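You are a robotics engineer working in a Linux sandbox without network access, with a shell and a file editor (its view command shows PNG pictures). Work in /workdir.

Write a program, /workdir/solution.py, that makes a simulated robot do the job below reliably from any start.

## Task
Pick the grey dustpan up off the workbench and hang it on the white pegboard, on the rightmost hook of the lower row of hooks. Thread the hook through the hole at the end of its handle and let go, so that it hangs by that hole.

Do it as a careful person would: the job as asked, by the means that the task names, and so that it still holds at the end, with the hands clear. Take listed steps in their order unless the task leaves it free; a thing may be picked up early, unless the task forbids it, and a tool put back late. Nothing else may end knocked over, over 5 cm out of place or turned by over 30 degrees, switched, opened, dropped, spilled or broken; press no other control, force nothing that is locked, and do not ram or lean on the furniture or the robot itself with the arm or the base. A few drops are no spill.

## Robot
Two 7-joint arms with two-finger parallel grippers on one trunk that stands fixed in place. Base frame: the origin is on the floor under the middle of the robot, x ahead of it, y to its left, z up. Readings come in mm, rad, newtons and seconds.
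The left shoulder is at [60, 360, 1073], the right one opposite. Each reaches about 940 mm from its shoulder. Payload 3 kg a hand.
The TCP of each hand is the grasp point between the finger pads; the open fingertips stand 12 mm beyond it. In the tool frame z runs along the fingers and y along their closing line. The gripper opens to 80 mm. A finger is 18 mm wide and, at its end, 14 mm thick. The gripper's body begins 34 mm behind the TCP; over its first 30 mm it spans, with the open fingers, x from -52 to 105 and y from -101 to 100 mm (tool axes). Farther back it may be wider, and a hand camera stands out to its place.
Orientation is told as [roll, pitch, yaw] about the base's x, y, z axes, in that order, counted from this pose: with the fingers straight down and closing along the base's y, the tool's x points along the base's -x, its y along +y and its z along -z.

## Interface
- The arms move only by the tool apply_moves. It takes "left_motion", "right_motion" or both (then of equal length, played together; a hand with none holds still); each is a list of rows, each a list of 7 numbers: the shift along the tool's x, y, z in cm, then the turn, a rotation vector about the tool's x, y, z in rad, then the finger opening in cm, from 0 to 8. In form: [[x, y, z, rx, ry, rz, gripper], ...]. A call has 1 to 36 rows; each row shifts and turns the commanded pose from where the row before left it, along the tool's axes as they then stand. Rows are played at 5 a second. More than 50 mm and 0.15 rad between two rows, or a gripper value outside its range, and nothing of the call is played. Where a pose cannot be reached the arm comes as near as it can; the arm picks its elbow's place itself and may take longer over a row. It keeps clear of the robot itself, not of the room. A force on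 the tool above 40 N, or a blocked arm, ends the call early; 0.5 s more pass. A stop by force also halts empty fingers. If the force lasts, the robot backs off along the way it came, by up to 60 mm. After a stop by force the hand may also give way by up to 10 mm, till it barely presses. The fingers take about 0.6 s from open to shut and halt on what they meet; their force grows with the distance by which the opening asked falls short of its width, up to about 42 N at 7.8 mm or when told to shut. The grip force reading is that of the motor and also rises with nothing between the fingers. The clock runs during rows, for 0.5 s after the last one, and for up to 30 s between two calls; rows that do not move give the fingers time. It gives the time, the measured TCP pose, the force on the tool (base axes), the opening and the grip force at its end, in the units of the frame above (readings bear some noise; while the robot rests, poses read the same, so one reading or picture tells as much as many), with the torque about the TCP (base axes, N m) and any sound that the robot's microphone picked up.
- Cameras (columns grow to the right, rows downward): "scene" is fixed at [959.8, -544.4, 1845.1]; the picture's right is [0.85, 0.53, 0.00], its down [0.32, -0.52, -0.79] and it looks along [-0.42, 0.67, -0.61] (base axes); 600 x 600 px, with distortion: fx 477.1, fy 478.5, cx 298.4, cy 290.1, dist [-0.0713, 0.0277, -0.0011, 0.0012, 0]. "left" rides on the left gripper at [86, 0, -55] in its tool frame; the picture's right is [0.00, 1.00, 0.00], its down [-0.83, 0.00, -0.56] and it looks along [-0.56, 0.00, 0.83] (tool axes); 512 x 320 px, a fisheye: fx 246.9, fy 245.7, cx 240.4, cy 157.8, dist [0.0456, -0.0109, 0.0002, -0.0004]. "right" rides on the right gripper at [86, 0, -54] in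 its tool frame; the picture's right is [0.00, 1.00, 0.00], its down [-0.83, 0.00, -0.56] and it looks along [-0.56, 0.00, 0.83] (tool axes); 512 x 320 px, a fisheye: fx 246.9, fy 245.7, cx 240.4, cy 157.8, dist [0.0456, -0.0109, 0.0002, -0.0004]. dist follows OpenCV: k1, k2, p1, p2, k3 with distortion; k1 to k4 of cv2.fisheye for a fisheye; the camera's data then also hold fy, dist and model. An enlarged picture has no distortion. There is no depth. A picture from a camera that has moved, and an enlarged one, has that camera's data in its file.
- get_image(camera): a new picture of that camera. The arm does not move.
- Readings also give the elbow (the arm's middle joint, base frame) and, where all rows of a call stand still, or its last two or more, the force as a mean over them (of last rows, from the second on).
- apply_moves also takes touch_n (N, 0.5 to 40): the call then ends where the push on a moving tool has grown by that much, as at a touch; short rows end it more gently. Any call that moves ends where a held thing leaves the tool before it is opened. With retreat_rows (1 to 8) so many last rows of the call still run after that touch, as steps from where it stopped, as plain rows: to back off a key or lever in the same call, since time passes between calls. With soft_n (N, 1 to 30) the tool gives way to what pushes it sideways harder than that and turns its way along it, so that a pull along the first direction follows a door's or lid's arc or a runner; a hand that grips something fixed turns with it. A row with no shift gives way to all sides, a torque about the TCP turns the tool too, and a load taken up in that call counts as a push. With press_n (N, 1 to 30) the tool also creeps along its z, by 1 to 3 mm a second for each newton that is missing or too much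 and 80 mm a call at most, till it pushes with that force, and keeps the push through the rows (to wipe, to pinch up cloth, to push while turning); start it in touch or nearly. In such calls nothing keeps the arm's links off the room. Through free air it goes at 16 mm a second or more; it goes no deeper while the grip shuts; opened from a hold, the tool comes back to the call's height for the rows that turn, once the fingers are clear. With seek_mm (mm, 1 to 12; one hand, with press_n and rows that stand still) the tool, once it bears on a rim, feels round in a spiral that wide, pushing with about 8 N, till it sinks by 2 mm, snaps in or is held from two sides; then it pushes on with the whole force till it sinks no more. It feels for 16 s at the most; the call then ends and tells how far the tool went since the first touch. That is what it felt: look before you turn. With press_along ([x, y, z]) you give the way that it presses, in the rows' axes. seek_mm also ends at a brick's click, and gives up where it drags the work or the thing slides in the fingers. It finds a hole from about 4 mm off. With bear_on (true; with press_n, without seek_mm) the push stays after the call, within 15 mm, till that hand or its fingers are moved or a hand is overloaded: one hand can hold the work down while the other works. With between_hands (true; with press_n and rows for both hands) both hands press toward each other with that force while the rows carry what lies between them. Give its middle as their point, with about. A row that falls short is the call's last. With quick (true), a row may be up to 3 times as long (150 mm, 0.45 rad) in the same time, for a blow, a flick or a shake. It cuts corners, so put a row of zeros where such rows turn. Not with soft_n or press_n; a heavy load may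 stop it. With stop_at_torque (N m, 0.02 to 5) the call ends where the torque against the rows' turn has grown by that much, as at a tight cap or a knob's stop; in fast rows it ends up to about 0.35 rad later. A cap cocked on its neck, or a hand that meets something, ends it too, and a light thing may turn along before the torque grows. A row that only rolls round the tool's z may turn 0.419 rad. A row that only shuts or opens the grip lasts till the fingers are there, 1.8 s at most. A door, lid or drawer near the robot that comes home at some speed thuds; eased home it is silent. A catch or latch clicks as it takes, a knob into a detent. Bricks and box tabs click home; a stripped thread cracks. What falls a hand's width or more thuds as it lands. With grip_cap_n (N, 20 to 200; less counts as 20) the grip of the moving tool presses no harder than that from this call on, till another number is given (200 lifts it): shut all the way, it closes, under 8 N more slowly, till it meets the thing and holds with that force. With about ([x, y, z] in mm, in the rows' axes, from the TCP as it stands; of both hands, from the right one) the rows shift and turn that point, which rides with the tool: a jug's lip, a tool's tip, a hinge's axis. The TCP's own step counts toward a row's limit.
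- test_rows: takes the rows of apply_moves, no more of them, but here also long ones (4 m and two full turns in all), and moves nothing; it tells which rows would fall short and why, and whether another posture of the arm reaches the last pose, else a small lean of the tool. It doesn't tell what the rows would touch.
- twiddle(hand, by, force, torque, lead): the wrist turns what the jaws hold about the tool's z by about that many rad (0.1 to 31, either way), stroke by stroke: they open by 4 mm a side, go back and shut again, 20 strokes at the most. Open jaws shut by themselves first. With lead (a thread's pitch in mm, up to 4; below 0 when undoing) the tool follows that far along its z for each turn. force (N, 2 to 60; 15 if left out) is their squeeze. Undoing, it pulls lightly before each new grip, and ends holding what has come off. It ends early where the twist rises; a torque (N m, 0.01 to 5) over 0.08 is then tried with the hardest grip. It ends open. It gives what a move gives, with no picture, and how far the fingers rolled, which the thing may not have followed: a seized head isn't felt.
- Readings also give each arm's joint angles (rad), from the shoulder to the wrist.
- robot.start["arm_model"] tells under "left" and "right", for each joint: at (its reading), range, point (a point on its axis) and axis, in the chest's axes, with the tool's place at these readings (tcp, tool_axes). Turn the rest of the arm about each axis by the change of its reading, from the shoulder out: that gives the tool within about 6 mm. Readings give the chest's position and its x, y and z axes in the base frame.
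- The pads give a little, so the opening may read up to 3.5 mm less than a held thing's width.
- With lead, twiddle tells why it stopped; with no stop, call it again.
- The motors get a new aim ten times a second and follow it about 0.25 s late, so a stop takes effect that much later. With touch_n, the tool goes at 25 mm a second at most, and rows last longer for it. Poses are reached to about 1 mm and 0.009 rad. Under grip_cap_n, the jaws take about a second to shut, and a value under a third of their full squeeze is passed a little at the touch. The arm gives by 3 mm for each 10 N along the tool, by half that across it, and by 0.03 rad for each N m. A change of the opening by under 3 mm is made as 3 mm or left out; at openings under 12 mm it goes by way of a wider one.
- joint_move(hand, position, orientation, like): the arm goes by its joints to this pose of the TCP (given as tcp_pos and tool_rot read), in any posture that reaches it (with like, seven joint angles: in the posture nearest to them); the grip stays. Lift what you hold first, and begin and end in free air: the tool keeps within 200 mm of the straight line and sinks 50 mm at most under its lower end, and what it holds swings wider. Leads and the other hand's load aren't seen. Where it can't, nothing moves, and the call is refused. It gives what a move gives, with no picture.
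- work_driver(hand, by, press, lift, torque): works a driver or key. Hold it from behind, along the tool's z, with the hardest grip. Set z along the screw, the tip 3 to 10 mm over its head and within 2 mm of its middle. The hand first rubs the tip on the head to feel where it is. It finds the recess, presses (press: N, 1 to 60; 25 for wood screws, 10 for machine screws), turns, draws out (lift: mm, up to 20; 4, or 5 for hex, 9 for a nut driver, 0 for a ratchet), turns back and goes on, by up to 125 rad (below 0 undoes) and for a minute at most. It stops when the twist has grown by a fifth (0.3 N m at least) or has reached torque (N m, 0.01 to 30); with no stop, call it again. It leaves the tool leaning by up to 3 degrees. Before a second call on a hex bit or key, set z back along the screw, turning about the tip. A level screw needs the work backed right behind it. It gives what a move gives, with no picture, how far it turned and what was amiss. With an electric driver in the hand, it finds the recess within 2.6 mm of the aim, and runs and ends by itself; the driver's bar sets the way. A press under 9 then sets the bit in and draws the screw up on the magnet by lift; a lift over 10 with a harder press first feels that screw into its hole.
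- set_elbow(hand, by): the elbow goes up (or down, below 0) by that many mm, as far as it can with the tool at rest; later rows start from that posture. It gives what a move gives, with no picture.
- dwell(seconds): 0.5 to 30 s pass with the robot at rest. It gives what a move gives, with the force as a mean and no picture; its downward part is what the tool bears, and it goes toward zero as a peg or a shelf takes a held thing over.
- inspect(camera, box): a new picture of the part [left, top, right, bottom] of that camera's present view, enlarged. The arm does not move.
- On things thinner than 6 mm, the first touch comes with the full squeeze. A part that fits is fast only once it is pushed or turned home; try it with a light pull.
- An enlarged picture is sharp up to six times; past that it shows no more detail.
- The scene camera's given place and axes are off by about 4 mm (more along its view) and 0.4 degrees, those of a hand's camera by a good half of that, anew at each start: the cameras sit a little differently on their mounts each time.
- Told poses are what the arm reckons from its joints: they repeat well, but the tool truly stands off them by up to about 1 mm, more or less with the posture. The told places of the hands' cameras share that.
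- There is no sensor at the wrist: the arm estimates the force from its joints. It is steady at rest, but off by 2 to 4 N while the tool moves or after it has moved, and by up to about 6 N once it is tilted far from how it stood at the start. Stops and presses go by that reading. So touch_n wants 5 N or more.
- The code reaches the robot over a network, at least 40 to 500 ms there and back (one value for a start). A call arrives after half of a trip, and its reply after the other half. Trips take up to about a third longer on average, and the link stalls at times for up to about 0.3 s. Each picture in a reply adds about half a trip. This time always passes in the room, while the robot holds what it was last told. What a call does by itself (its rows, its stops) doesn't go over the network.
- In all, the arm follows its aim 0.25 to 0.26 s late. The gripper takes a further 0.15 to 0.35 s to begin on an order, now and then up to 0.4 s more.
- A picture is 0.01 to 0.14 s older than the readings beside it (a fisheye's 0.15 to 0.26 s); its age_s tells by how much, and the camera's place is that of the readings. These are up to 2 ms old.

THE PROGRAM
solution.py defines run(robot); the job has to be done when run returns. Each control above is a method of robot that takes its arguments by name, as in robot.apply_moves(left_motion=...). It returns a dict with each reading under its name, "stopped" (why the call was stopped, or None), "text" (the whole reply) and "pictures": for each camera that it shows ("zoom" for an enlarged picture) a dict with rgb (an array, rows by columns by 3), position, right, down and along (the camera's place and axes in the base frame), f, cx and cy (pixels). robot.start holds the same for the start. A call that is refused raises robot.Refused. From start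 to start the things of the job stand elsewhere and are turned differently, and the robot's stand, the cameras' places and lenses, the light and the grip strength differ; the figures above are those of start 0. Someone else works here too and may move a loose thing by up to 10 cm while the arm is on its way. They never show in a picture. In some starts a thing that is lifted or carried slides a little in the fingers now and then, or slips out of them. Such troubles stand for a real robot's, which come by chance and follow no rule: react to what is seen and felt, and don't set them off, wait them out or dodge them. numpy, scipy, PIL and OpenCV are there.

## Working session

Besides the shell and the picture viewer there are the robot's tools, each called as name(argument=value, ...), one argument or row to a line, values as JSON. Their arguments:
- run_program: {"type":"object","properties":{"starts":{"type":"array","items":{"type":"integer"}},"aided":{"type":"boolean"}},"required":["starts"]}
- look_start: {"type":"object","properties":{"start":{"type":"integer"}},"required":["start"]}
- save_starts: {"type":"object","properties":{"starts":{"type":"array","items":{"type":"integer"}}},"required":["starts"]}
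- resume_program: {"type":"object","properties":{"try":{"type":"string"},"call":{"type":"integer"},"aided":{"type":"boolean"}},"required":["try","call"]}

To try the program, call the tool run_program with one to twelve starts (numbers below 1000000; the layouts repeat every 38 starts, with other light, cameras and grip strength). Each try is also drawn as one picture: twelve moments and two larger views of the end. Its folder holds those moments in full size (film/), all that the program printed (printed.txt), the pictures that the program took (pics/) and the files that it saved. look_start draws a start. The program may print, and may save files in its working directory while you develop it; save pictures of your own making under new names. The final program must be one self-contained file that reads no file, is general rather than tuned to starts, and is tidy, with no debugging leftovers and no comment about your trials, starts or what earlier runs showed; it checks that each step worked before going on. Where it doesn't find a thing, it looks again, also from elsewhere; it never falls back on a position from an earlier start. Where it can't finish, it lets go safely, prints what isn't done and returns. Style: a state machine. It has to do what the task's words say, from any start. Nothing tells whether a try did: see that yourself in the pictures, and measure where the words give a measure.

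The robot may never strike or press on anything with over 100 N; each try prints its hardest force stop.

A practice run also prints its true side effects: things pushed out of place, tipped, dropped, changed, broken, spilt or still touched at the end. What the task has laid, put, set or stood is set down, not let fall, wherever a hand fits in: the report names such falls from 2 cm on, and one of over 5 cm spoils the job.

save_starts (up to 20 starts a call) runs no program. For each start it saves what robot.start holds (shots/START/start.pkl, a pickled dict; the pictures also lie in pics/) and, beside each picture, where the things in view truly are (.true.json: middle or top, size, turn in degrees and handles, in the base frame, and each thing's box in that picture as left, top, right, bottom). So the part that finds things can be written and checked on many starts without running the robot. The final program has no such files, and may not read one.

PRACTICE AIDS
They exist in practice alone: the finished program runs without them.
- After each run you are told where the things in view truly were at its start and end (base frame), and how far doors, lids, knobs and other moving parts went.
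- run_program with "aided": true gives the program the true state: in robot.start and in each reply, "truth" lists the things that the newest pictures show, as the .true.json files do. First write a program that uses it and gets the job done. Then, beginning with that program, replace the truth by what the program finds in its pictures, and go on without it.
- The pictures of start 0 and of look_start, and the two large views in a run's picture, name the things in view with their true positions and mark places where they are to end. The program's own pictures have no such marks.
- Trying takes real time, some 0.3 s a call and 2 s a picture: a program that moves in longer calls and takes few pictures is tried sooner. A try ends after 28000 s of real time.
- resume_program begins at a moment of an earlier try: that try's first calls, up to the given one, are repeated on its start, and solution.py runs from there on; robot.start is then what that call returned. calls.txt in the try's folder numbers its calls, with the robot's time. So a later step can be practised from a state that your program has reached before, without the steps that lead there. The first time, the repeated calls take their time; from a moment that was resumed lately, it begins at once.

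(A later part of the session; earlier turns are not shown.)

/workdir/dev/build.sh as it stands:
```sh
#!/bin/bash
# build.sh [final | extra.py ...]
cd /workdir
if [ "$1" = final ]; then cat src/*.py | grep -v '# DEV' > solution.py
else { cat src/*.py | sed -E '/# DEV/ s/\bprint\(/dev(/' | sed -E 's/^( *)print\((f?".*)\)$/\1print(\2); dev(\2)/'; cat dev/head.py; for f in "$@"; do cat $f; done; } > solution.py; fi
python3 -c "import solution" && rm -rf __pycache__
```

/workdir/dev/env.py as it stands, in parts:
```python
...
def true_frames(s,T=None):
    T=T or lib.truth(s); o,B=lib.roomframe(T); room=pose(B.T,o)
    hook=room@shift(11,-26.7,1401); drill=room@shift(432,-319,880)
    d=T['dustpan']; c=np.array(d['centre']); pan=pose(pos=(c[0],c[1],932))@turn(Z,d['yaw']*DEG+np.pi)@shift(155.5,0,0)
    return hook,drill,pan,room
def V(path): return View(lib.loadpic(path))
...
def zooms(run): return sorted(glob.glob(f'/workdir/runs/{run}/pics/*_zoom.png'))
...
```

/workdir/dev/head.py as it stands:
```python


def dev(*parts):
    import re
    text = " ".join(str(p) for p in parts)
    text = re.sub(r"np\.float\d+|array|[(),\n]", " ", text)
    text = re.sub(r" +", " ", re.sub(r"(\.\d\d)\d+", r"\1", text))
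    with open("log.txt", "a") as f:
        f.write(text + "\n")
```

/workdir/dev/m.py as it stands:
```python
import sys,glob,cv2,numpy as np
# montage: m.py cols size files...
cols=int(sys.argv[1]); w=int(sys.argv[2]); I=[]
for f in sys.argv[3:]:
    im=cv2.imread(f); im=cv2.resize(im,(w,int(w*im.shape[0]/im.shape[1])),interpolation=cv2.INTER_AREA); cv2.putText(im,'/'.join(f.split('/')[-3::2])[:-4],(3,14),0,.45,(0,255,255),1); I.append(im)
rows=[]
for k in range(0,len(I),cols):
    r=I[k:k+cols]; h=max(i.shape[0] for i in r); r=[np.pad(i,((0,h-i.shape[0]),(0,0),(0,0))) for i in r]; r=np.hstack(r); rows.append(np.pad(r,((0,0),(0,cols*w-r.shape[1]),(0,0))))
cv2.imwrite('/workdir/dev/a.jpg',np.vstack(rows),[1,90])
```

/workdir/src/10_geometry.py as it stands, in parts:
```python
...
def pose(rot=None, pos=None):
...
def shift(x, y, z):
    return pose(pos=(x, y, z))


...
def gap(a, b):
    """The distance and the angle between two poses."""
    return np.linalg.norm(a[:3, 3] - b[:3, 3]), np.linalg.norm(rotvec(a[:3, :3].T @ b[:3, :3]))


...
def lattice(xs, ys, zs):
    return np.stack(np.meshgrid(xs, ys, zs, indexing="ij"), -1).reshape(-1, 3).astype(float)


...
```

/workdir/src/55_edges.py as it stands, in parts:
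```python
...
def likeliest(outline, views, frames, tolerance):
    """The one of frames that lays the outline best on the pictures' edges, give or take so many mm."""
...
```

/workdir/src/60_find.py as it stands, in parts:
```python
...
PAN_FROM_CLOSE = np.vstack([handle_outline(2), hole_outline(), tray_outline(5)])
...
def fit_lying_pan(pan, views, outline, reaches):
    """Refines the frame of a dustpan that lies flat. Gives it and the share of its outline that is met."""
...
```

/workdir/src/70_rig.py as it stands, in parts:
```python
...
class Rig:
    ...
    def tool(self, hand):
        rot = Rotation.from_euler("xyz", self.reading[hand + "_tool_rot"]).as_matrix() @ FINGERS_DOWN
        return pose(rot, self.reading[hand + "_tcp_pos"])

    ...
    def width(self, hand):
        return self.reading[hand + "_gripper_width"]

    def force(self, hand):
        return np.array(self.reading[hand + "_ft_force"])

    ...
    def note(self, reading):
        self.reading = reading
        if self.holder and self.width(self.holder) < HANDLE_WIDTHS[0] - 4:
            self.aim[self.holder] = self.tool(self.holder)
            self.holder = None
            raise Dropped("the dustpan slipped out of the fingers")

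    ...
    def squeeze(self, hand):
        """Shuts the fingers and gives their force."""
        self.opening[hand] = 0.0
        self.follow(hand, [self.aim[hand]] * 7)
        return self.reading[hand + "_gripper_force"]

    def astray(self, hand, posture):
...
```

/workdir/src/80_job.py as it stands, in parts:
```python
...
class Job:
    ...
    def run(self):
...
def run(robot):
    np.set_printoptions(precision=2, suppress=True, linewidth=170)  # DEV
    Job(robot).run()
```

```bash
cd /workdir/runs && for s in 8 36 0 17; do echo "#### $s"; cut -c1-170 025_start$s/log.txt | sed -n '/== plan/,$p' | grep -v '^held' | head -120; done
```

```text
#### 8
== plan 56.1
slide 455 22.55 'right' 12.06 [[ -0.98 -0. -0.17 -30. ] [ -0. 1. 0. 0. ] [ 0.17 0. -0.98 -3.79]] [-30.68 86.94 0. ] [ 0. 0. -4.74] 
== reach 56.1
lying [0.64 0.71]
moved 4.60 0.00 
== grasp 79.9
lying [0.7 0.72]
moved 1.21 0.00 
== slide 91.2
== seek_pan 101.5
[ [0.32 0.66 0.68] [0.32 0.3 0. ] [0.16 0.28 0. ] ]
== plan 102.5
pick 5.73 14.91 -75.0 19.99 19.99 34.15 [ 1.12 -0.72 -0.61 2.56 -0.95 2.03 -0.63] [ 1.68 -0.5 -1.06 1.73 -1.04 0.86 -2.53]
== reach 102.5
lying [0.67 0.83]
moved 5.70 0.01 
== grasp 125.7
lying [0.68 0.77]
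moved 0.50 0.00 
== lift 137.1
lift: the dustpan slipped out of the fingers
== recover 138.6
== seek_pan 148.1
[ [0.12 0.68 0.69] [0.29 0.27 0. ] ]
== plan 149.1
pick 9.69 14.60 -75.0 19.99 19.99 34.15 [ 1.11 -0.73 -0.61 2.57 -0.96 2.02 -0.64] [ 1.86 -0.68 -1.07 1.71 -1.27 1.02 -2.46]
== reach 149.1
lying [0.66 0.83]
moved 1.29 0.00 
== grasp 166.5
lying [0.68 0.77]
moved 0.55 0.00 
== lift 177.7
lift: the dustpan slipped out of the fingers
== recover 179.5
== seek_pan 189.2
[ [0.17 0.68 0.62] [0.3 0.3 0. ] [0.17 0.48 0.45] ]
== plan 190.2
pick 10.05 14.83 -75.0 19.99 19.99 34.15 [ 1.12 -0.73 -0.61 2.57 -0.96 2.02 -0.64] [ 1.85 -0.67 -1.07 1.71 -1.25 1.01 -2.47]
== reach 190.2
lying [0.64 0.83]
moved 3.14 0.01 
== grasp 204.9
lying [0.67 0.77]
moved 0.38 4.16e-05 
== lift 216.6
lift: the dustpan slipped out of the fingers
== recover 218.6
== seek_pan 228.2
[ [0.21 0.65 0.53] [0.13 0.38 0.43] ]
== plan 229.3
pick 11.01 15.53 -75.0 19.99 19.99 34.15 [ 1.14 -0.73 -0.61 2.56 -0.96 2.02 -0.65] [ 1.85 -0.67 -1.07 1.71 -1.25 1.01 -2.47]
== reach 229.3
lying [0.63 0.83]
moved 5.00 0.01 
== grasp 242.9
lying [0.66 0.77]
moved 0.56 0.00 
== lift 254.5
 grip [-75.12 -0.32 -8.02] lean 19.65 hole [ 284.17 -437.37 -234.66] F [-1.7 0.2 -3.1]
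== carry 259.3
hang margins 20.46 20.46 [ 1.86 -0.67 -1.07 1.71 -1.25 1.03 -2.48]
transport [ 43. 46. 50. 56. 62. 70. 78. 86. 98. 109. 121. 134. 154. 139. 124. 111. 99. 89. 80. 71. 63. 55. 47. 40.] [0. 0. 0. 0. 0. 0. 0. 0. 0. 0. 0. 0. 0. 0. 0. 0. 0. 0.
 astray 1.30 [ 1.26 -0.57 -0.61 2.41 -1.14 1.77 -1.09] [ 1.26 -0.57 -0.61 2.41 -1.14 1.77 -1.09]
 grip [-75.22 -0.02 -8.35] lean 19.40 hole [ 192.06 -305.44 -191.03] F [-1.2 -0.8 -3.1]
 astray 7.48 [ 1.36 -0.56 -0.69 2.27 -1.33 1.47 -1.51] [ 1.4 -0.58 -0.71 2.27 -1.35 1.5 -1.51]
 grip [-75.06 -0. -8.01] lean 19.65 hole [ 110.07 -198.52 -123.13] F [-1.4 -0.6 -2.7]
 astray 25.44 [ 1.53 -0.59 -0.84 1.98 -1.33 1.16 -2.04] [ 1.63 -0.65 -0.88 1.97 -1.4 1.24 -2.03]
 grip [-75.72 -0.07 -8.38] lean 19.59 hole [ 47.83 -117.5 -0.41] F [ 0.2 -0.2 -2.5]
 astray 18.54 [ 1.8 -0.61 -1.07 1.72 -1.18 0.97 -2.49] [ 1.86 -0.67 -1.07 1.71 -1.25 1.03 -2.48]
 grip [-74.94 -0.17 -7.91] lean 19.49 hole [ 1.03 -69.02 64.48] F [ 0.3 -1.2 -2.5]
== align 278.3
swing 3.0
 grip [-75.38 -0.36 -7.43] lean 19.34 hole [ 1.3 -21.32 36.39] F [ 0.8 0.5 -2.5]
sight [0.48] [-0.8 -1.1 0. ] [-0.1 0.37 -0.09]
 hook moved [-1.03 0.51 0.15]
 grip [-74.97 -0.36 -7.38] lean 19.27 hole [ 1.5 -18.24 31.08] F [ 1.4 0. -3.2]
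sight [0.5] [0.2 0.2 0. ] [-0.1 0.16 0.03]
 hook moved [ 0.17 -0.32 -0.09]
== insert 284.3
 grip [-75.52 -0.15 -7.8 ] lean 19.27 hole [ 0.88 -6.94 15.47] F [ 0.3 -0.5 -2.4]
== thread 287.8
 grip [-75. -0.05 -8.91] lean 19.45 hole [ 0.55 11.98 1.18] F [ 1.5 -1.2 -1.8]
== let_go 296.9
== check 307.4
hanging [0.41 0.46] [ 1.64 64.84 -3.65] [ 0.94 -0.07 0.34]
== finish 308.5
Done: the dustpan hangs by its hole on the rightmost hook of the lower row.
#### 36
== plan 62.1
pick -17.62 2.70 -62.0 4.0 4.0 28.63 [ 0.83 -1.2 -0.37 2.86 -0.88 1.65 -1.23] [ 0.53 0.18 -0.06 1.12 -0.25 1.28 -2.88]
slide 927 13.45 'right' 3.68 [[ 0.98 0. 0.17 -30. ] [ 0. -1. 0. 0. ] [ 0.17 0. -0.98 -3.79]] [-10.12 79.98 0. ] [ 0. 0. -33.15] 
== reach 62.1
lying [0.62 0.75]
moved 8.63 0.01 
== grasp 89.0
lying [0.55 0.74]
moved 0.31 0.00 
stopped: stopped in row 5 right hand : the force on the tool changed by as much as was asked; the commanded pose now lies on the row's line as far along as the tool got 4
grasp: the fingers met something at the handle
== recover 99.3
== seek_pan 109.5
[ [0.57 0.66 0.61] [0.24 0.23 0.25] ]
== plan 110.6
pick -12.30 3.48 -62.0 4.0 4.0 28.63 [-2.36 1.16 2.81 2.86 -0.86 1.6 -1.26] [-1.78 -0.36 1.92 1.12 0.2 1.28 -3.08]
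slide 8238 25.0 'right' 2.85 [[ 0.98 0. 0.17 -60. ] [ 0. -1. 0. 0. ] [ 0.17 0. -0.98 -6.58]] [-25.42 141.96 -0. ] [ 0. 0. -61.56] 
== reach 110.6
lying [0.62 0.75]
moved 4.11 0.00 
== grasp 125.8
lying [0.52 0.67]
moved 0.37 0.00 
== lift 138.6
 grip [-61.36 0.44 -7.23] lean 4.73 hole [ 351.95 -444.4 -258.86] F [-3.4 0.2 -3.5]
== carry 143.6
hang margins 25.0 25.0 [-0.48 0.45 1.43 1.11 -0.89 1.44 -2.64]
transport [ 20. 41. 59. 62. 66. 71. 76. 81. 90. 101. 113. 128. 128. 126. 126. 129. 132. 132. 116. 99. 84. 68. 54. 40.] [0. 0. 0. 0. 0. 0. 0. 0. 0. 0. 0. 0. 0. 0. 0. 0. 0.
 astray 17.86 [-1.73 0.69 2.38 2.37 -1.07 1.49 -1.42] [-1.67 0.73 2.34 2.37 -1.11 1.53 -1.4 ]
 grip [-61.75 0.27 -7.71] lean 4.37 hole [ 214.99 -260.38 -211.2 ] F [-2.9 -0.1 -3. ]
 astray 34.26 [-1.43 0.49 2.23 2.1 -1.03 1.26 -1.85] [-1.29 0.59 2.16 2.09 -1.13 1.36 -1.8 ]
 grip [-61.24 -0.23 -7.52] lean 4.36 hole [ 51.12 -194.71 -148.41] F [-2.3 -2.1 -1.4]
 astray 1.22 [-0.81 0.49 1.87 1.58 -0.99 1.33 -2.34] [-0.81 0.49 1.87 1.58 -0.99 1.34 -2.34]
 grip [-61.39 0.46 -7.79] lean 4.17 hole [ -80.77 -161.28 -14.45] F [-1.5 -2.5 -2.9]
 astray 15.17 [-0.49 0.52 1.53 1.1 -1. 1.48 -2.62] [-0.48 0.45 1.43 1.11 -0.89 1.44 -2.64]
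 grip [-61.39 0.09 -7.4 ] lean 4.22 hole [ -0.49 -68.82 63.92] F [-2. -3. -3.9]
== align 166.7
swing 3.0
 grip [-61.66 -0.09 -7.57] lean 4.26 hole [ -0.93 -11.45 39.67] F [-1.4 -1.3 -3.2]
sight [0.38] [ 0.4 -0.5 -0. ] [ 0.13 0.23 -0.55]
 hook moved [0.41 0.38 0.58]
 grip [-61.26 0.06 -7.32] lean 4.09 hole [ -0.98 -11.14 32.05] F [-2. -2.2 -2.9]
sight [0.39] [0.2 0.8 0. ] [ 0.1 0.02 -0.46]
 hook moved [ 0.39 -0.73 0.53]
== insert 175.7
 grip [-61.52 0.23 -7.2 ] lean 3.79 hole [-0.4 -7.11 14.11] F [-1.6 -2.2 -3.4]
== thread 179.6
 grip [-61.79 -0.16 -8.28] lean 3.93 hole [ 0.01 13.21 0.6 ] F [-5.81 -3.99 -4.7 ]
== let_go 188.7
== check 201.2
hanging [0.57 0.73] [ 1.28 17.21 -2.58] [ 0.98 -0.06 0.19]
== finish 202.3
Done: the dustpan hangs by its hole on the rightmost hook of the lower row.
#### 0
== plan 69.5
pick 25.83 25.0 -75.0 28.0 28.0 0.0 [-0.45 0.64 1.21 2.14 -0.71 0.42 -3.26] [-0.9 -0.41 0.67 1.83 -0.43 0.91 -2.16]
== reach 69.5
lying [0.59 0.79]
moved 6.81 0.00 
== grasp 87.4
lying [0.67 0.79]
moved 0.30 0.00 
== lift 100.2
 grip [-75.36 0.38 -8.27] lean 27.52 hole [ 406.81 -619.12 -409.01] F [-0.35 1.06 -5.4 ]
== carry 103.1
hang margins 25.0 25.0 [-0.9 -0.41 0.66 1.82 -0.42 0.92 -2.16]
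transport [ 33. 44. 61. 74. 89. 105. 112. 124. 139. 122. 109. 94. 95. 96. 97. 94. 95. 95. 86. 49. 54. 83. 70. 40.] [0. 0. 0. 0. 0. 0. 0. 0. 0. 0. 0. 0. 0. 0. 0. 0. 0. 0. 
 astray 1.50 [-0.44 0.43 1.28 2.03 -0.63 0.21 -2.88] [-0.44 0.43 1.28 2.03 -0.63 0.2 -2.87]
 grip [-75.47 0.37 -8.12] lean 27.62 hole [ 465.29 -622.37 -226.22] F [ 0.92 -1.77 -3.5 ]
 astray 3.24 [-0.18 -0.05 1.11 1.85 -0.46 0.42 -2.41] [-0.04 -0.05 0.97 1.86 -0.48 0.42 -2.4 ]
 grip [-75.72 0.4 -7.75] lean 27.72 hole [ 445.62 -683.08 -51.96] F [ 1.55 -1.42 -3.4 ]
 astray 7.21 [-0.31 -0.22 0.86 1.7 -0.41 0.77 -2.31] [-0.22 -0.2 0.78 1.7 -0.44 0.78 -2.28]
 grip [-75.72 0.9 -7.97] lean 27.35 hole [ 365.34 -411.29 52.97] F [-0. -2.4 -1.7]
 astray 26.84 [-0.69 -0.35 0.52 1.81 -0.55 0.97 -2.09] [-0.9 -0.41 0.66 1.82 -0.42 0.92 -2.16]
 grip [-75.42 1.15 -7.54] lean 27.71 hole [ 1.32 -68.4 63.91] F [-0.35 0.07 -1.8 ]
== align 128.9
swing 3.0
 grip [-75.9 1.06 -7.27] lean 27.77 hole [ 0.95 -22.99 34.81] F [-1.27 -0.99 -0.6 ]
sight [0.44] [ 0.1 -0.8 0. ] [0.02 0.16 0.06]
 hook moved [-0.01 0.63 0.17]
 grip [-75.58 0.75 -7.8 ] lean 27.81 hole [ 0.46 -19.05 29.66] F [-1.06 -0.64 -1.1 ]
sight [0.45] [-0.4 0.2 -0. ] [ 0.1 -0.04 -0.1 ]
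 hook moved [-0.26 -0.24 0.01]
== insert 136.8
 grip [-75.85 0.74 -7.43] lean 27.76 hole [ 0.31 -6.27 15. ] F [ 0.21 -0.5 -1.1 ]
== thread 141.2
 grip [-74.9 0.64 -7.85] lean 27.48 hole [-0.54 12.8 0.37] F [ 0.28 0.42 -0.8 ]
== let_go 151.1
== check 162.9
hanging [0.65 0.65] [ 1. 9.99 -2.17] [ 0.98 -0.08 0.17]
== finish 164.1
Done: the dustpan hangs by its hole on the rightmost hook of the lower row.
#### 17
== plan 64.4
pick -5.74 9.61 -62.0 4.0 4.0 44.39 [ 0.77 -1.05 -0.16 2.79 -0.94 1.69 -1.23] [ 0.39 0.13 -0.03 1.35 -0.34 0.85 -2.88]
== reach 64.4
lying [0.72 0.81]
moved 4.01 0.00 
== grasp 87.2
lying [0.64 0.78]
moved 0.14 0.00 
== lift 100.4
 grip [-62.06 0.32 -7.32] lean 4.24 hole [ 282.56 -491.26 -195.76] F [-0.7 1.6 -3.9]
== carry 106.7
hang margins 25.0 25.0 [ 0.38 0.13 -0.03 1.36 -0.35 0.83 -2.88]
transport [ 37. 50. 64. 77. 88. 97. 106. 118. 138. 156. 156. 156. 156. 156. 155. 149. 144. 121. 107. 94. 80. 67. 53. 40.] [0. 0. 0. 0. 0. 0. 0. 0. 0. 0. 0. 0. 0. 0. 0. 0.
 astray 51.41 [ 0.9 -0.74 -0.17 2.44 -0.98 1.51 -1.59] [ 0.66 -0.72 -0. 2.46 -0.88 1.4 -1.66]
 grip [-62.09 0.21 -7.51] lean 4.06 hole [ 158.15 -384.76 -107.28] F [-1.1 2.4 -1.9]
 astray 19.84 [ 0.76 -0.46 -0.1 2.01 -0.85 1.19 -2.14] [ 0.6 -0.46 0.01 2.01 -0.78 1.14 -2.19]
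 grip [-62.13 0.2 -7.29] lean 4.05 hole [ 44.46 -283.66 22.98] F [-0. 2. -2.1]
 astray 12.53 [ 0.73 -0.16 -0.33 1.64 -0.65 0.98 -2.54] [ 0.44 -0.16 -0.07 1.65 -0.58 0.95 -2.57]
 grip [-61.78 0.88 -7.19] lean 4.02 hole [ 76.38 -149.26 72.32] F [-0.4 1. -2.4]
 astray 10.56 [ 0.68 0.14 -0.36 1.36 -0.29 0.82 -2.9 ] [ 0.38 0.13 -0.03 1.36 -0.35 0.83 -2.88]
 grip [-62.17 0.55 -7.45] lean 3.99 hole [ 1.07 -68.68 64.52] F [-0.9 1.6 -0.6]
== align 129.2
swing 9.40
 grip [-61.91 0.42 -6.95] lean 3.62 hole [ -1.29 -12.54 39.83] F [-0.2 0.9 -1.5]
sight [0.49] [ 0.4 -1.1 -0. ] [ 0.02 0.27 -0.01]
 hook moved [0.26 0.89 0.1 ]
 grip [-61.85 0.75 -6.83] lean 3.63 hole [ 0.76 -11.35 32.86] F [-0.3 2.2 -1.2]
sight [0.49] [ 0.5 -0.1 0. ] [-0.02 0. 0.16]
 hook moved [ 0.47 0.19 -0.1 ]
== insert 137.5
 grip [-61.79 0.54 -7.13] lean 3.55 hole [ 1.08 -6.45 14.6 ] F [-0.3 1.4 -1.3]
== thread 141.7
 grip [-61.95 0.25 -7.37] lean 2.44 hole [ 1.29 13.28 0.39] F [-1.9 3.9 -2.7]
== let_go 150.6
== check 163.9
hanging [0.61 0.74] [ 1.34 16.38 -2.12] [ 0.98 -0.06 0.19]
== finish 165.1
Done: the dustpan hangs by its hole on the rightmost hook of the lower row.
```

```bash
cd /workdir/runs && awk '$2>125 && $2<150' 025_start8/calls.txt; awk '$2>74 && $2<95' 025_start24/calls.txt; ls 025_start24/pics | sed -n '20,34p'; ls 025_start26/pics | sed -n '20,30p'; ls 025_start8/pics | tr '\n' ' '
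```

```text
83 125.7 s dwell
84 125.8 s get_image
85 125.8 s inspect
86 128.2 s apply_moves
87 131.2 s apply_moves
88 132.3 s dwell
89 132.3 s get_image
90 132.4 s inspect
91 134.7 s apply_moves
92 137.1 s apply_moves
93 138.6 s apply_moves
94 140.4 s apply_moves
95 144.5 s apply_moves
96 146.5 s apply_moves
97 148.1 s dwell
98 149.1 s dwell
99 149.2 s get_image
100 149.2 s get_image
101 149.3 s get_image
52 74.9 s joint_move
53 76.3 s joint_move
54 77.7 s joint_move
55 79.1 s joint_move
56 80.5 s joint_move
57 81.6 s dwell
58 81.7 s get_image
59 81.8 s inspect
60 84.5 s apply_moves
61 87.8 s apply_moves
62 88.8 s dwell
63 88.9 s get_image
64 89.0 s inspect
65 91.5 s apply_moves
66 93.9 s apply_moves
023_zoom.png
024_zoom.json
024_zoom.png
025_zoom.json
025_zoom.png
036_left.json
036_left.png
037_zoom.json
037_zoom.png
050_left.json
050_left.png
051_zoom.json
051_zoom.png
059_left.json
059_left.png
022_zoom.png
023_zoom.json
023_zoom.png
024_zoom.json
024_zoom.png
033_left.json
033_left.png
034_zoom.json
034_zoom.png
041_left.json
041_left.png
000_left.json 000_left.png 000_right.json 000_right.png 000_scene.json 000_scene.png 004_zoom.json 004_zoom.png 005_zoom.json 005_zoom.png 006_zoom.json 006_zoom.png 017_zoom.json 017_zoom.png 018_zoom.json 018_zoom.png 019_zoom.json 019_zoom.png 024_zoom.json 024_zoom.png 025_zoom.json 025_zoom.png 026_zoom.json 026_zoom.png 036_right.json 036_right.png 037_zoom.json 037_zoom.png 045_right.json 045_right.png 046_zoom.json 046_zoom.png 053_right.json 053_right.png 054_zoom.json 054_zoom.png 072_right.json 072_right.png 073_zoom.json 073_zoom.png 078_right.json 078_right.png 079_zoom.json 079_zoom.png 089_scene.json 089_scene.png 090_left.json 090_left.png 091_right.json 091_right.png 105_right.json 105_right.png 106_zoom.json 106_zoom.png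 111_right.json 111_right.png 112_zoom.json 112_zoom.png 123_scene.json 123_scene.png 124_left.json 124_left.png 125_right.json 125_right.png 130_right.json 130_right.png 131_zoom.json 131_zoom.png 135_right.json 135_right.png 136_zoom.json 136_zoom.png 147_scene.json 147_scene.png 148_left.json 148_left.png 149_right.json 149_right.png 154_right.json 154_right.png 155_zoom.json 155_zoom.png 159_right.json 159_right.png 160_zoom.json 160_zoom.png 171_scene.json 171_scene.png 172_left.json 172_left.png 173_right.json 173_right.png 178_right.json 178_right.png 179_zoom.json 179_zoom.png 183_right.json 183_right.png 184_zoom.json 184_zoom.png 190_right.json 190_right.png 191_zoom.json 191_zoom.png 194_right.json 194_right.png 195_zoom.json 195_zoom.png 198_right.json 198_right.png 199_zoom.json 199_zoom.png 203_right.json 203_right.png 204_zoom.json 204_zoom.png 207_right.json 207_right.png 208_zoom.json 208_zoom.png 211_right.json 211_right.png 212_zoom.json 212_zoom.png 215_right.json 215_right.png 216_zoom.json 216_zoom.png 220_right.json 220_right.png 221_zoom.json 221_zoom.png 224_right.json 224_right.png 225_zoom.json 225_zoom.png 233_right.json 233_right.png 234_zoom.json 234_zoom.png 
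```

View /workdir/runs/025_start8/film.png

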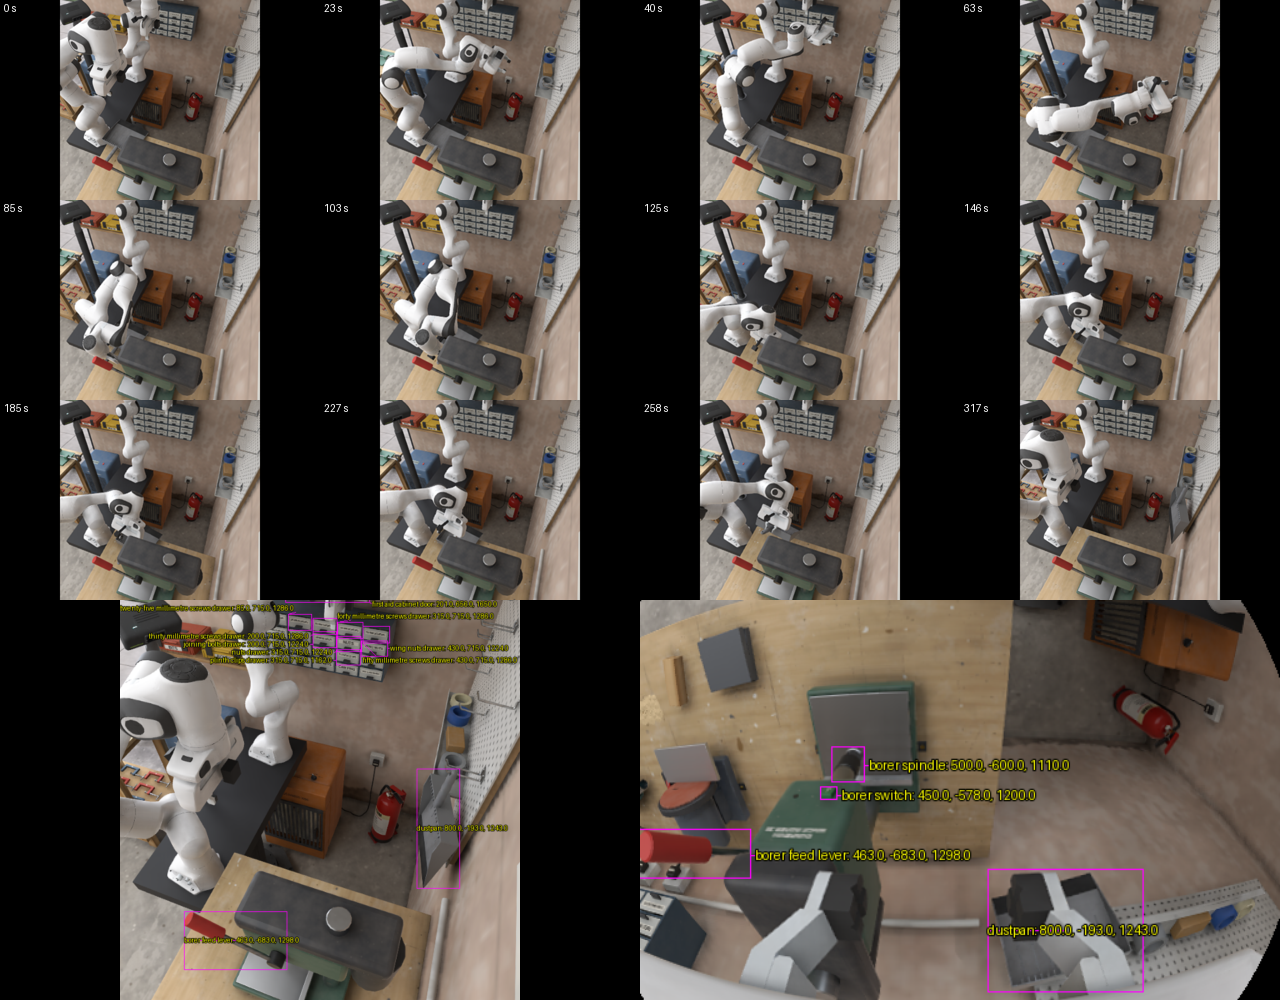

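```bash
cd /workdir && python3 - <<'EOF'
p='src/70_rig.py'; s=open(p).read()
s=s.replace('''            self.aim[self.holder] = self.tool(self.holder)
''','''            print("dropped:", reading["text"][:900])  # DEV
            self.aim[self.holder] = self.tool(self.holder)
''')
s=s.replace('''        return self.reading[hand + "_gripper_force"]
''','''        print("squeeze", self.width(hand), self.reading[hand + "_gripper_force"], self.force(hand))  # DEV
        return self.reading[hand + "_gripper_force"]
''')
open(p,'w').write(s)
EOF
cat > dev/x_once.py <<'EOF'
MOST_VISITS = 2
EOF
dev/build.sh dev/x_once.py
```

```text
(no output)
```

run_program(
  starts=[8,24,26],
)

```text
start 8: the program ran to its end; ended at 161 s after 107 calls; force stops 0; side effects: none; picture: runs/026_start8/film.png
truly, at the start (base frame, mm): dustpan middle [275.0, -419.0, 912.0], turned 83.0 degrees; bottom right pegboard hook top [819.0, -168.0, 1403.0], turned -90.0 degrees; borer switch middle [450.0, -578.0, 1200.0], turned to -12.0 degrees (shut -12.0, open 12.0); borer feed lever middle [463.0, -683.0, 1298.0], turned to -0.0 degrees (shut 0.0, open 80.0); borer spindle middle [500.0, -600.0, 1110.0], slid to -0.0 (shut 0.0, open 55.0)
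truly, at the end (base frame, mm): dustpan middle [386.0, -398.0, 912.0], turned 69.0 degrees; bottom right pegboard hook top [819.0, -168.0, 1403.0], turned -90.0 degrees; borer spindle middle [500.0, -600.0, 1110.0], slid to -0.0 (shut 0.0, open 55.0); first aid cabinet door middle [201.0, 656.0, 1650.0], turned to 0.0 degrees (shut 0.0, open 105.0); forty millimetre screws drawer middle [315.0, 715.0, 1286.0], slid to 0.0 (shut 0.0, open 125.0); thirty millimetre wood screw middle [219.0, 699.0, 1277.0], turned 115.0 degrees; borer feed lever middle [463.0, -683.0, 1298.0], turned to -0.0 degrees (shut 0.0, open 80.0); thirty millimetre wood screw middle [229.0, 708.0, 1277.0], turned -69.0 degrees; fifty millimetre screws drawer middle [430.0, 715.0, 1286.0], slid to 0.0 (shut 0.0, open 125.0); thirty millimetre screws drawer middle [200.0, 715.0, 1286.0], slid to 0.0 (shut 0.0, open 125.0); nuts drawer middle [315.0, 715.0, 1224.0], slid to 0.0 (shut 0.0, open 125.0); wing nuts drawer middle [430.0, 715.0, 1224.0], slid to 0.0 (shut 0.0, open 125.0); joining bolts drawer middle [200.0, 715.0, 1224.0], slid to -0.0 (shut 0.0, open 125.0); plinth clips drawer middle [315.0, 715.0, 1162.0], slid to -0.0 (shut 0.0, open 125.0); twenty-five millimetre screws drawer middle [85.0, 715.0, 1286.0], slid to -0.0 (shut 0.0, open 125.0); magnets drawer middle [430.0, 715.0, 1162.0], slid to -0.0 (shut 0.0, open 125.0)
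truly, parts that move: borer switch turns from -12 (shut) to 12 (open) degrees: -12 at the start, -12 to -12 on the way, -12 at the end; borer feed lever turns from 0 (shut) to 80 (open) degrees: -0 at the start, -0 to -0 on the way, -0 at the end; borer spindle slides from 0 (shut) to 55 (open) mm: -0 at the start, -0 to -0 on the way, -0 at the end; first aid cabinet door turns from 0 (shut) to 105 (open) degrees: 0 at the start, 0 to 0 on the way, 0 at the end; forty millimetre screws drawer slides from 0 (shut) to 125 (open) mm: 0 at the start, 0 to 0 on the way, 0 at the end; fifty millimetre screws drawer slides from 0 (shut) to 125 (open) mm: 0 at the start, 0 to 0 on the way, 0 at the end; thirty millimetre screws drawer slides from 0 (shut) to 125 (open) mm: 0 at the start, 0 to 0 on the way, 0 at the end; nuts drawer slides from 0 (shut) to 125 (open) mm: 0 at the start, 0 to 0 on the way, 0 at the end
carry: the dustpan cannot be hung as it sits in the fingers
Not done: the dustpan is not hung on its hook, as the dustpan cannot be hung as it sits in the fingers.

start 24: the program ran to its end; ended at 130 s after 89 calls; force stops 0; side effects: none; picture: runs/026_start24/film.png
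truly, at the start (base frame, mm): dustpan middle [566.0, 19.0, 912.0], turned -126.0 degrees; bottom right pegboard hook top [698.0, 602.0, 1403.0], turned -45.0 degrees
truly, at the end (base frame, mm): dustpan middle [571.0, 16.0, 912.0], turned -123.0 degrees; bottom right pegboard hook top [698.0, 602.0, 1403.0], turned -45.0 degrees; borer spindle middle [778.0, 71.0, 1110.0], slid to -0.0 (shut 0.0, open 55.0); borer switch middle [727.0, 51.0, 1200.0], turned to -12.0 degrees (shut -12.0, open 12.0); borer feed lever middle [810.0, -14.0, 1298.0], turned to -0.0 degrees (shut 0.0, open 80.0); door offcut middle [757.0, -191.0, 907.0], turned -41.0 degrees; door offcut middle [757.0, -191.0, 889.0], turned -45.0 degrees
truly, parts that move: borer switch turns from -12 (shut) to 12 (open) degrees: -12 at the start, -12 to -12 on the way, -12 at the end; borer feed lever turns from 0 (shut) to 80 (open) degrees: -0 at the start, -0 to -0 on the way, -0 at the end; borer spindle slides from 0 (shut) to 55 (open) mm: -0 at the start, -0 to -0 on the way, -0 at the end
grasp: the fingers did not close on the handle
grasp: the dustpan is no longer where it was
Not done: the dustpan is not hung on its hook, as the dustpan is no longer where it was.

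start 26: the program ran to its end; ended at 140 s after 86 calls; force stops 0; side effects: none; picture: runs/026_start26/film.png
truly, at the start (base frame, mm): dustpan middle [517.0, -362.0, 912.0], turned 44.0 degrees; bottom right pegboard hook top [627.0, 390.0, 1403.0], turned -45.0 degrees; borer switch middle [656.0, -161.0, 1200.0], turned to -12.0 degrees (shut -12.0, open 12.0)
truly, at the end (base frame, mm): dustpan middle [520.0, -365.0, 912.0], turned 41.0 degrees; bottom right pegboard hook top [627.0, 390.0, 1403.0], turned -45.0 degrees; borer switch middle [656.0, -161.0, 1200.0], turned to -12.0 degrees (shut -12.0, open 12.0); borer spindle middle [707.0, -141.0, 1110.0], slid to -0.0 (shut 0.0, open 55.0); door offcut middle [803.0, -520.0, 907.0], turned -41.0 degrees; door offcut middle [803.0, -520.0, 889.0], turned -45.0 degrees
truly, parts that move: borer switch turns from -12 (shut) to 12 (open) degrees: -12 at the start, -12 to -12 on the way, -12 at the end; borer feed lever turns from 0 (shut) to 80 (open) degrees: -0 at the start, -0 to -0 on the way, -0 at the end; borer spindle slides from 0 (shut) to 55 (open) mm: -0 at the start, -0 to -0 on the way, -0 at the end
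grasp: the fingers did not close on the handle
grasp: the fingers did not close on the handle
Not done: the dustpan is not hung on its hook, as the fingers did not close on the handle.
```

```bash
cd /workdir/runs && grep -h squeeze 026_start{24,26}/log.txt; cut -c1-260 026_start8/log.txt | sed -n '/== slide/,$p'; ls 026_start8/pics | tail -8; cd ../dev; python3 m.py 4 450 ../runs/026_start24/pics/{059_left,060_zoom,065_left,066_zoom}.png $(ls ../runs/026_start26/pics/*.png | sed -n '20,23p') $(ls ../runs/026_start8/pics/*.png | tail -4); ls ../runs/026_start24/pics/*.png
```

```text
squeeze 0.0 24.2 [ 0.4 -0.8 0.1]
squeeze 28.7 31.4 [-1.8 0.2 1.3]
squeeze 0.0 29.5 [-0.3 1.4 -1.6]
squeeze 28.3 37.8 [-0.5 -2.3 2.4]
squeeze 28.3 37.8 [-1.7 -2. 3.2]
== slide 93.1
== seek_pan 104.3
[ [0.33 0.59 0.69] [0.37 0.27 0.33] ]
== plan 105.3
pick 13.22 21.96 -75.0 28.0 17.93 14.15 [ 0.94 -0.73 -0.75 2.64 -0.95 1.74 -0.58] [ 1.7 -0.5 -1.07 1.71 -1.01 0.91 -2.56]
== reach 105.3
lying [0.62 0.82]
moved 5.55 0.01 
== grasp 131.4
lying [0.64 0.76]
moved 0.45 0.00 
squeeze 22.1 28.4 [0.8 1. 0. ]
== lift 143.0
held 0.74
 grip [-74.95 -0.8 -8.47] lean 27.32 hole [ 345.34 -453.81 -329.24] F [-1.1 1.3 -3.7]
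== carry 146.6
carry: the dustpan cannot be hung as it sits in the fingers
== put_back 146.6
held 0.76
 grip [-74.97 -0.76 -8.52] lean 27.28 hole [ 345.35 -453.75 -329.26] F [-1.1 1.3 -3.7]
== seek_pan 159.9
[ [0.29 0.69 0.55] ]
== give_up 160.9
Not done: the dustpan is not hung on its hook as the dustpan cannot be hung as it sits in the fingers.
122_zoom.json
122_zoom.png
128_scene.json
128_scene.png
129_left.json
129_left.png
130_right.json
130_right.png
../runs/026_start24/pics/000_left.png
../runs/026_start24/pics/000_right.png
../runs/026_start24/pics/000_scene.png
../runs/026_start24/pics/004_zoom.png
../runs/026_start24/pics/005_zoom.png
../runs/026_start24/pics/006_zoom.png
../runs/026_start24/pics/016_zoom.png
../runs/026_start24/pics/017_zoom.png
../runs/026_start24/pics/018_zoom.png
../runs/026_start24/pics/022_zoom.png
../runs/026_start24/pics/023_zoom.png
../runs/026_start24/pics/024_zoom.png
../runs/026_start24/pics/035_left.png
../runs/026_start24/pics/036_zoom.png
../runs/026_start24/pics/049_left.png
../runs/026_start24/pics/050_zoom.png
../runs/026_start24/pics/056_left.png
../runs/026_start24/pics/057_zoom.png
../runs/026_start24/pics/066_left.png
../runs/026_start24/pics/067_zoom.png
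../runs/026_start24/pics/072_left.png
../runs/026_start24/pics/073_zoom.png
../runs/026_start24/pics/084_scene.png
../runs/026_start24/pics/085_left.png
../runs/026_start24/pics/086_right.png
../runs/026_start24/pics/091_left.png
../runs/026_start24/pics/092_zoom.png
../runs/026_start24/pics/097_left.png
../runs/026_start24/pics/098_zoom.png
../runs/026_start24/pics/105_scene.png
../runs/026_start24/pics/106_left.png
../runs/026_start24/pics/107_right.png[ WARN:0@0.021] global loadsave.cpp:275 findDecoder imread_('../runs/026_start24/pics/059_left.png'): can't open/read file: check file path/integrity
Traceback (most recent call last):
  File "/workdir/dev/m.py", line 5, in <module>
    im=cv2.imread(f); im=cv2.resize(im,(w,int(w*im.shape[0]/im.shape[1])),interpolation=cv2.INTER_AREA); cv2.putText(im,'/'.join(f.split('/')[-3::2])[:-4],(3,14),0,.45,(0,255,255),1); I.append(im)
                                                ^^^^^^^^
AttributeError: 'NoneType' object has no attribute 'shape'
```

```bash
cd /workdir/dev; python3 m.py 4 450 ../runs/026_start24/pics/{066_left,072_left,091_left,097_left,067_zoom,073_zoom,092_zoom,098_zoom}.png
```

```text
(no output)
```

View /workdir/dev/a.jpg

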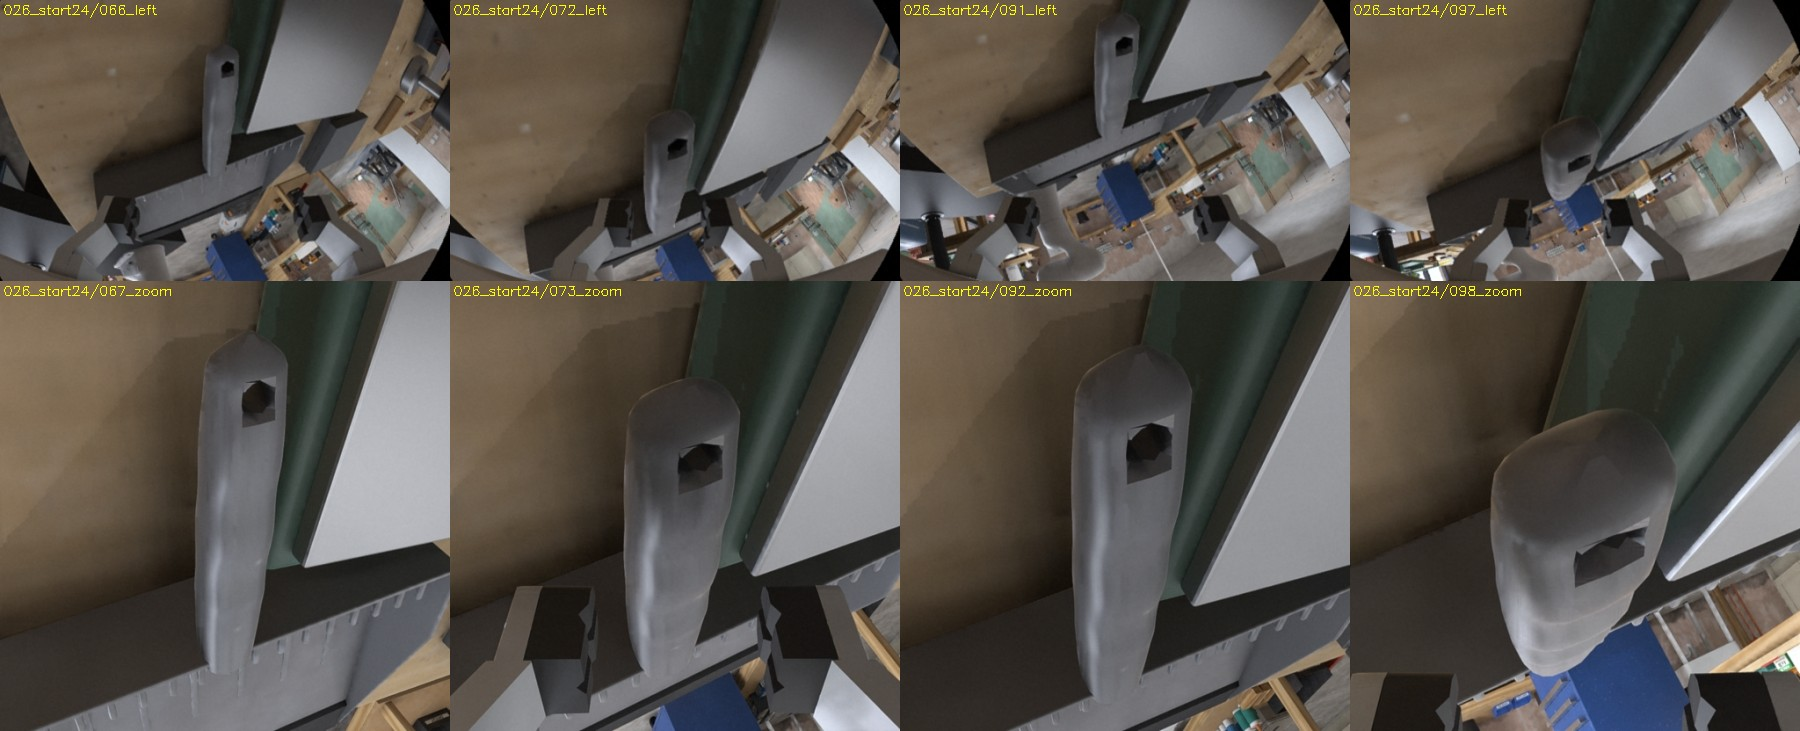

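```bash
cd /workdir/dev; cat > t33.py <<'EOF'
from env import *
import io,contextlib,re,os
from multiprocessing import Pool
cv2.setNumThreads(1)
def f(run):
    s=int(run.split('start')[1])%38; pan=true_frames(s)[2]@shift(1.5,0,0); out=[]; rng=np.random.default_rng(s); n=0
    for z in zooms(run):
        k=int(os.path.basename(z)[:3]); w=[p for p in glob.glob(os.path.dirname(z)+f'/{k-1:03d}_*.png') if 'zoom' not in p]
        if not w: continue
        vs=[V(w[0]),V(z)]
        if np.linalg.norm(vs[0].place-pan[:3,3])>260: continue
        n+=1
        if n>2: break
        L=[]
        for d in (0,25,25,40,40,60,60,100,100):
            a=rng.uniform(0,6.28) if len(L)%2 else rng.choice([0,np.pi]); prior=pan@shift(d*np.cos(a),d*np.sin(a),0)
            steps=np.arange(-15,16,3); st=likeliest(PAN_FROM_CLOSE,vs,[prior@pose(pos=q) for q in lattice(steps,steps,[0])],1.5)
            p,sh=fit_lying_pan(st,vs,PAN_FROM_CLOSE,(3,2,1.5,1,.7,.7)); L.append(f'{d}:{sh[0]:.2f}/{sh[1]:.2f}({gap(p,pan)[0]:.0f})')
        out.append(run+' '+' '.join(L))
    return '\n'.join(out)
if __name__=='__main__':
    with Pool(2) as P:
        for l in P.imap(f,sys.argv[1:]): print(l)
EOF
OMP_NUM_THREADS=1 python3 t33.py 025_start{0,8,17,24,26,36}
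```

```text
025_start0 0:0.52/0.77(3) 25:0.25/0.32(21) 25:0.35/0.48(25) 40:0.42/0.47(19) 40:0.42/0.47(19) 60:0.19/0.21(55) 60:0.23/0.36(45) 100:0.16/0.08(110) 100:0.16/0.35(86)
025_start0 0:0.58/0.70(3) 25:0.26/0.28(22) 25:0.37/0.40(28) 40:0.38/0.43(25) 40:0.37/0.40(28) 60:0.15/0.19(48) 60:0.28/0.37(75) 100:0.06/0.08(111) 100:0.17/0.46(98)
025_start8 0:0.65/0.79(3) 25:0.41/0.44(10) 25:0.41/0.44(10) 40:0.29/0.32(22) 40:0.38/0.46(23) 60:0.09/0.07(52) 60:0.40/0.46(34) 100:0.13/0.02(98) 100:0.26/0.33(83)
025_start8 0:0.69/0.77(3) 25:0.30/0.29(9) 25:0.45/0.47(8) 40:0.45/0.45(27) 40:0.36/0.42(23) 60:0.27/0.17(74) 60:0.47/0.48(35) 100:0.44/0.24(116) 100:0.23/0.33(89)
025_start17 0:0.67/0.81(5) 25:0.67/0.81(5) 25:0.36/0.43(7) 40:0.31/0.46(40) 40:0.32/0.43(40) 60:0.30/0.22(44) 60:0.32/0.40(43) 100:0.18/0.18(104) 100:0.22/0.26(94)
025_start17 0:0.59/0.73(4) 25:0.22/0.16(7) 25:0.47/0.64(6) 40:0.26/0.39(23) 40:0.26/0.31(24) 60:0.24/0.18(46) 60:0.28/0.37(51) 100:0.08/0.06(79) 100:0.13/0.24(90)
025_start24 0:0.53/0.57(3) 25:0.46/0.52(5) 25:0.46/0.43(14) 40:0.28/0.27(21) 40:0.31/0.33(28) 60:0.20/0.23(41) 60:0.21/0.26(60) 100:0.16/0.14(105) 100:0.15/0.19(89)
025_start24 0:0.39/0.44(3) 25:0.40/0.49(13) 25:0.30/0.32(7) 40:0.24/0.25(51) 40:0.25/0.21(26) 60:0.31/0.31(58) 60:0.25/0.27(55) 100:0.23/0.20(85) 100:0.15/0.17(82)
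025_start26 0:0.67/0.74(3) 25:0.32/0.30(24) 25:0.51/0.59(8) 40:0.41/0.46(18) 40:0.38/0.42(23) 60:0.10/0.07(54) 60:0.46/0.45(39) 100:0.26/0.28(83) 100:0.38/0.39(84)
025_start26 0:0.53/0.69(2) 25:0.26/0.27(9) 25:0.48/0.52(20) 40:0.21/0.26(53) 40:0.47/0.49(22) 60:0.41/0.45(46) 60:0.41/0.45(46) 100:0.17/0.26(88) 100:0.24/0.25(80)
025_start36 0:0.56/0.74(3) 25:0.51/0.64(3) 25:0.43/0.46(10) 40:0.23/0.13(39) 40:0.26/0.41(25) 60:0.18/0.22(70) 60:0.34/0.39(43) 100:0.26/0.32(97) 100:0.26/0.31(97)
025_start36 0:0.50/0.66(3) 25:0.28/0.30(20) 25:0.39/0.47(10) 40:0.17/0.26(39) 40:0.27/0.42(23) 60:0.17/0.20(69) 60:0.23/0.36(45) 100:0.20/0.27(97) 100:0.17/0.19(106)
```

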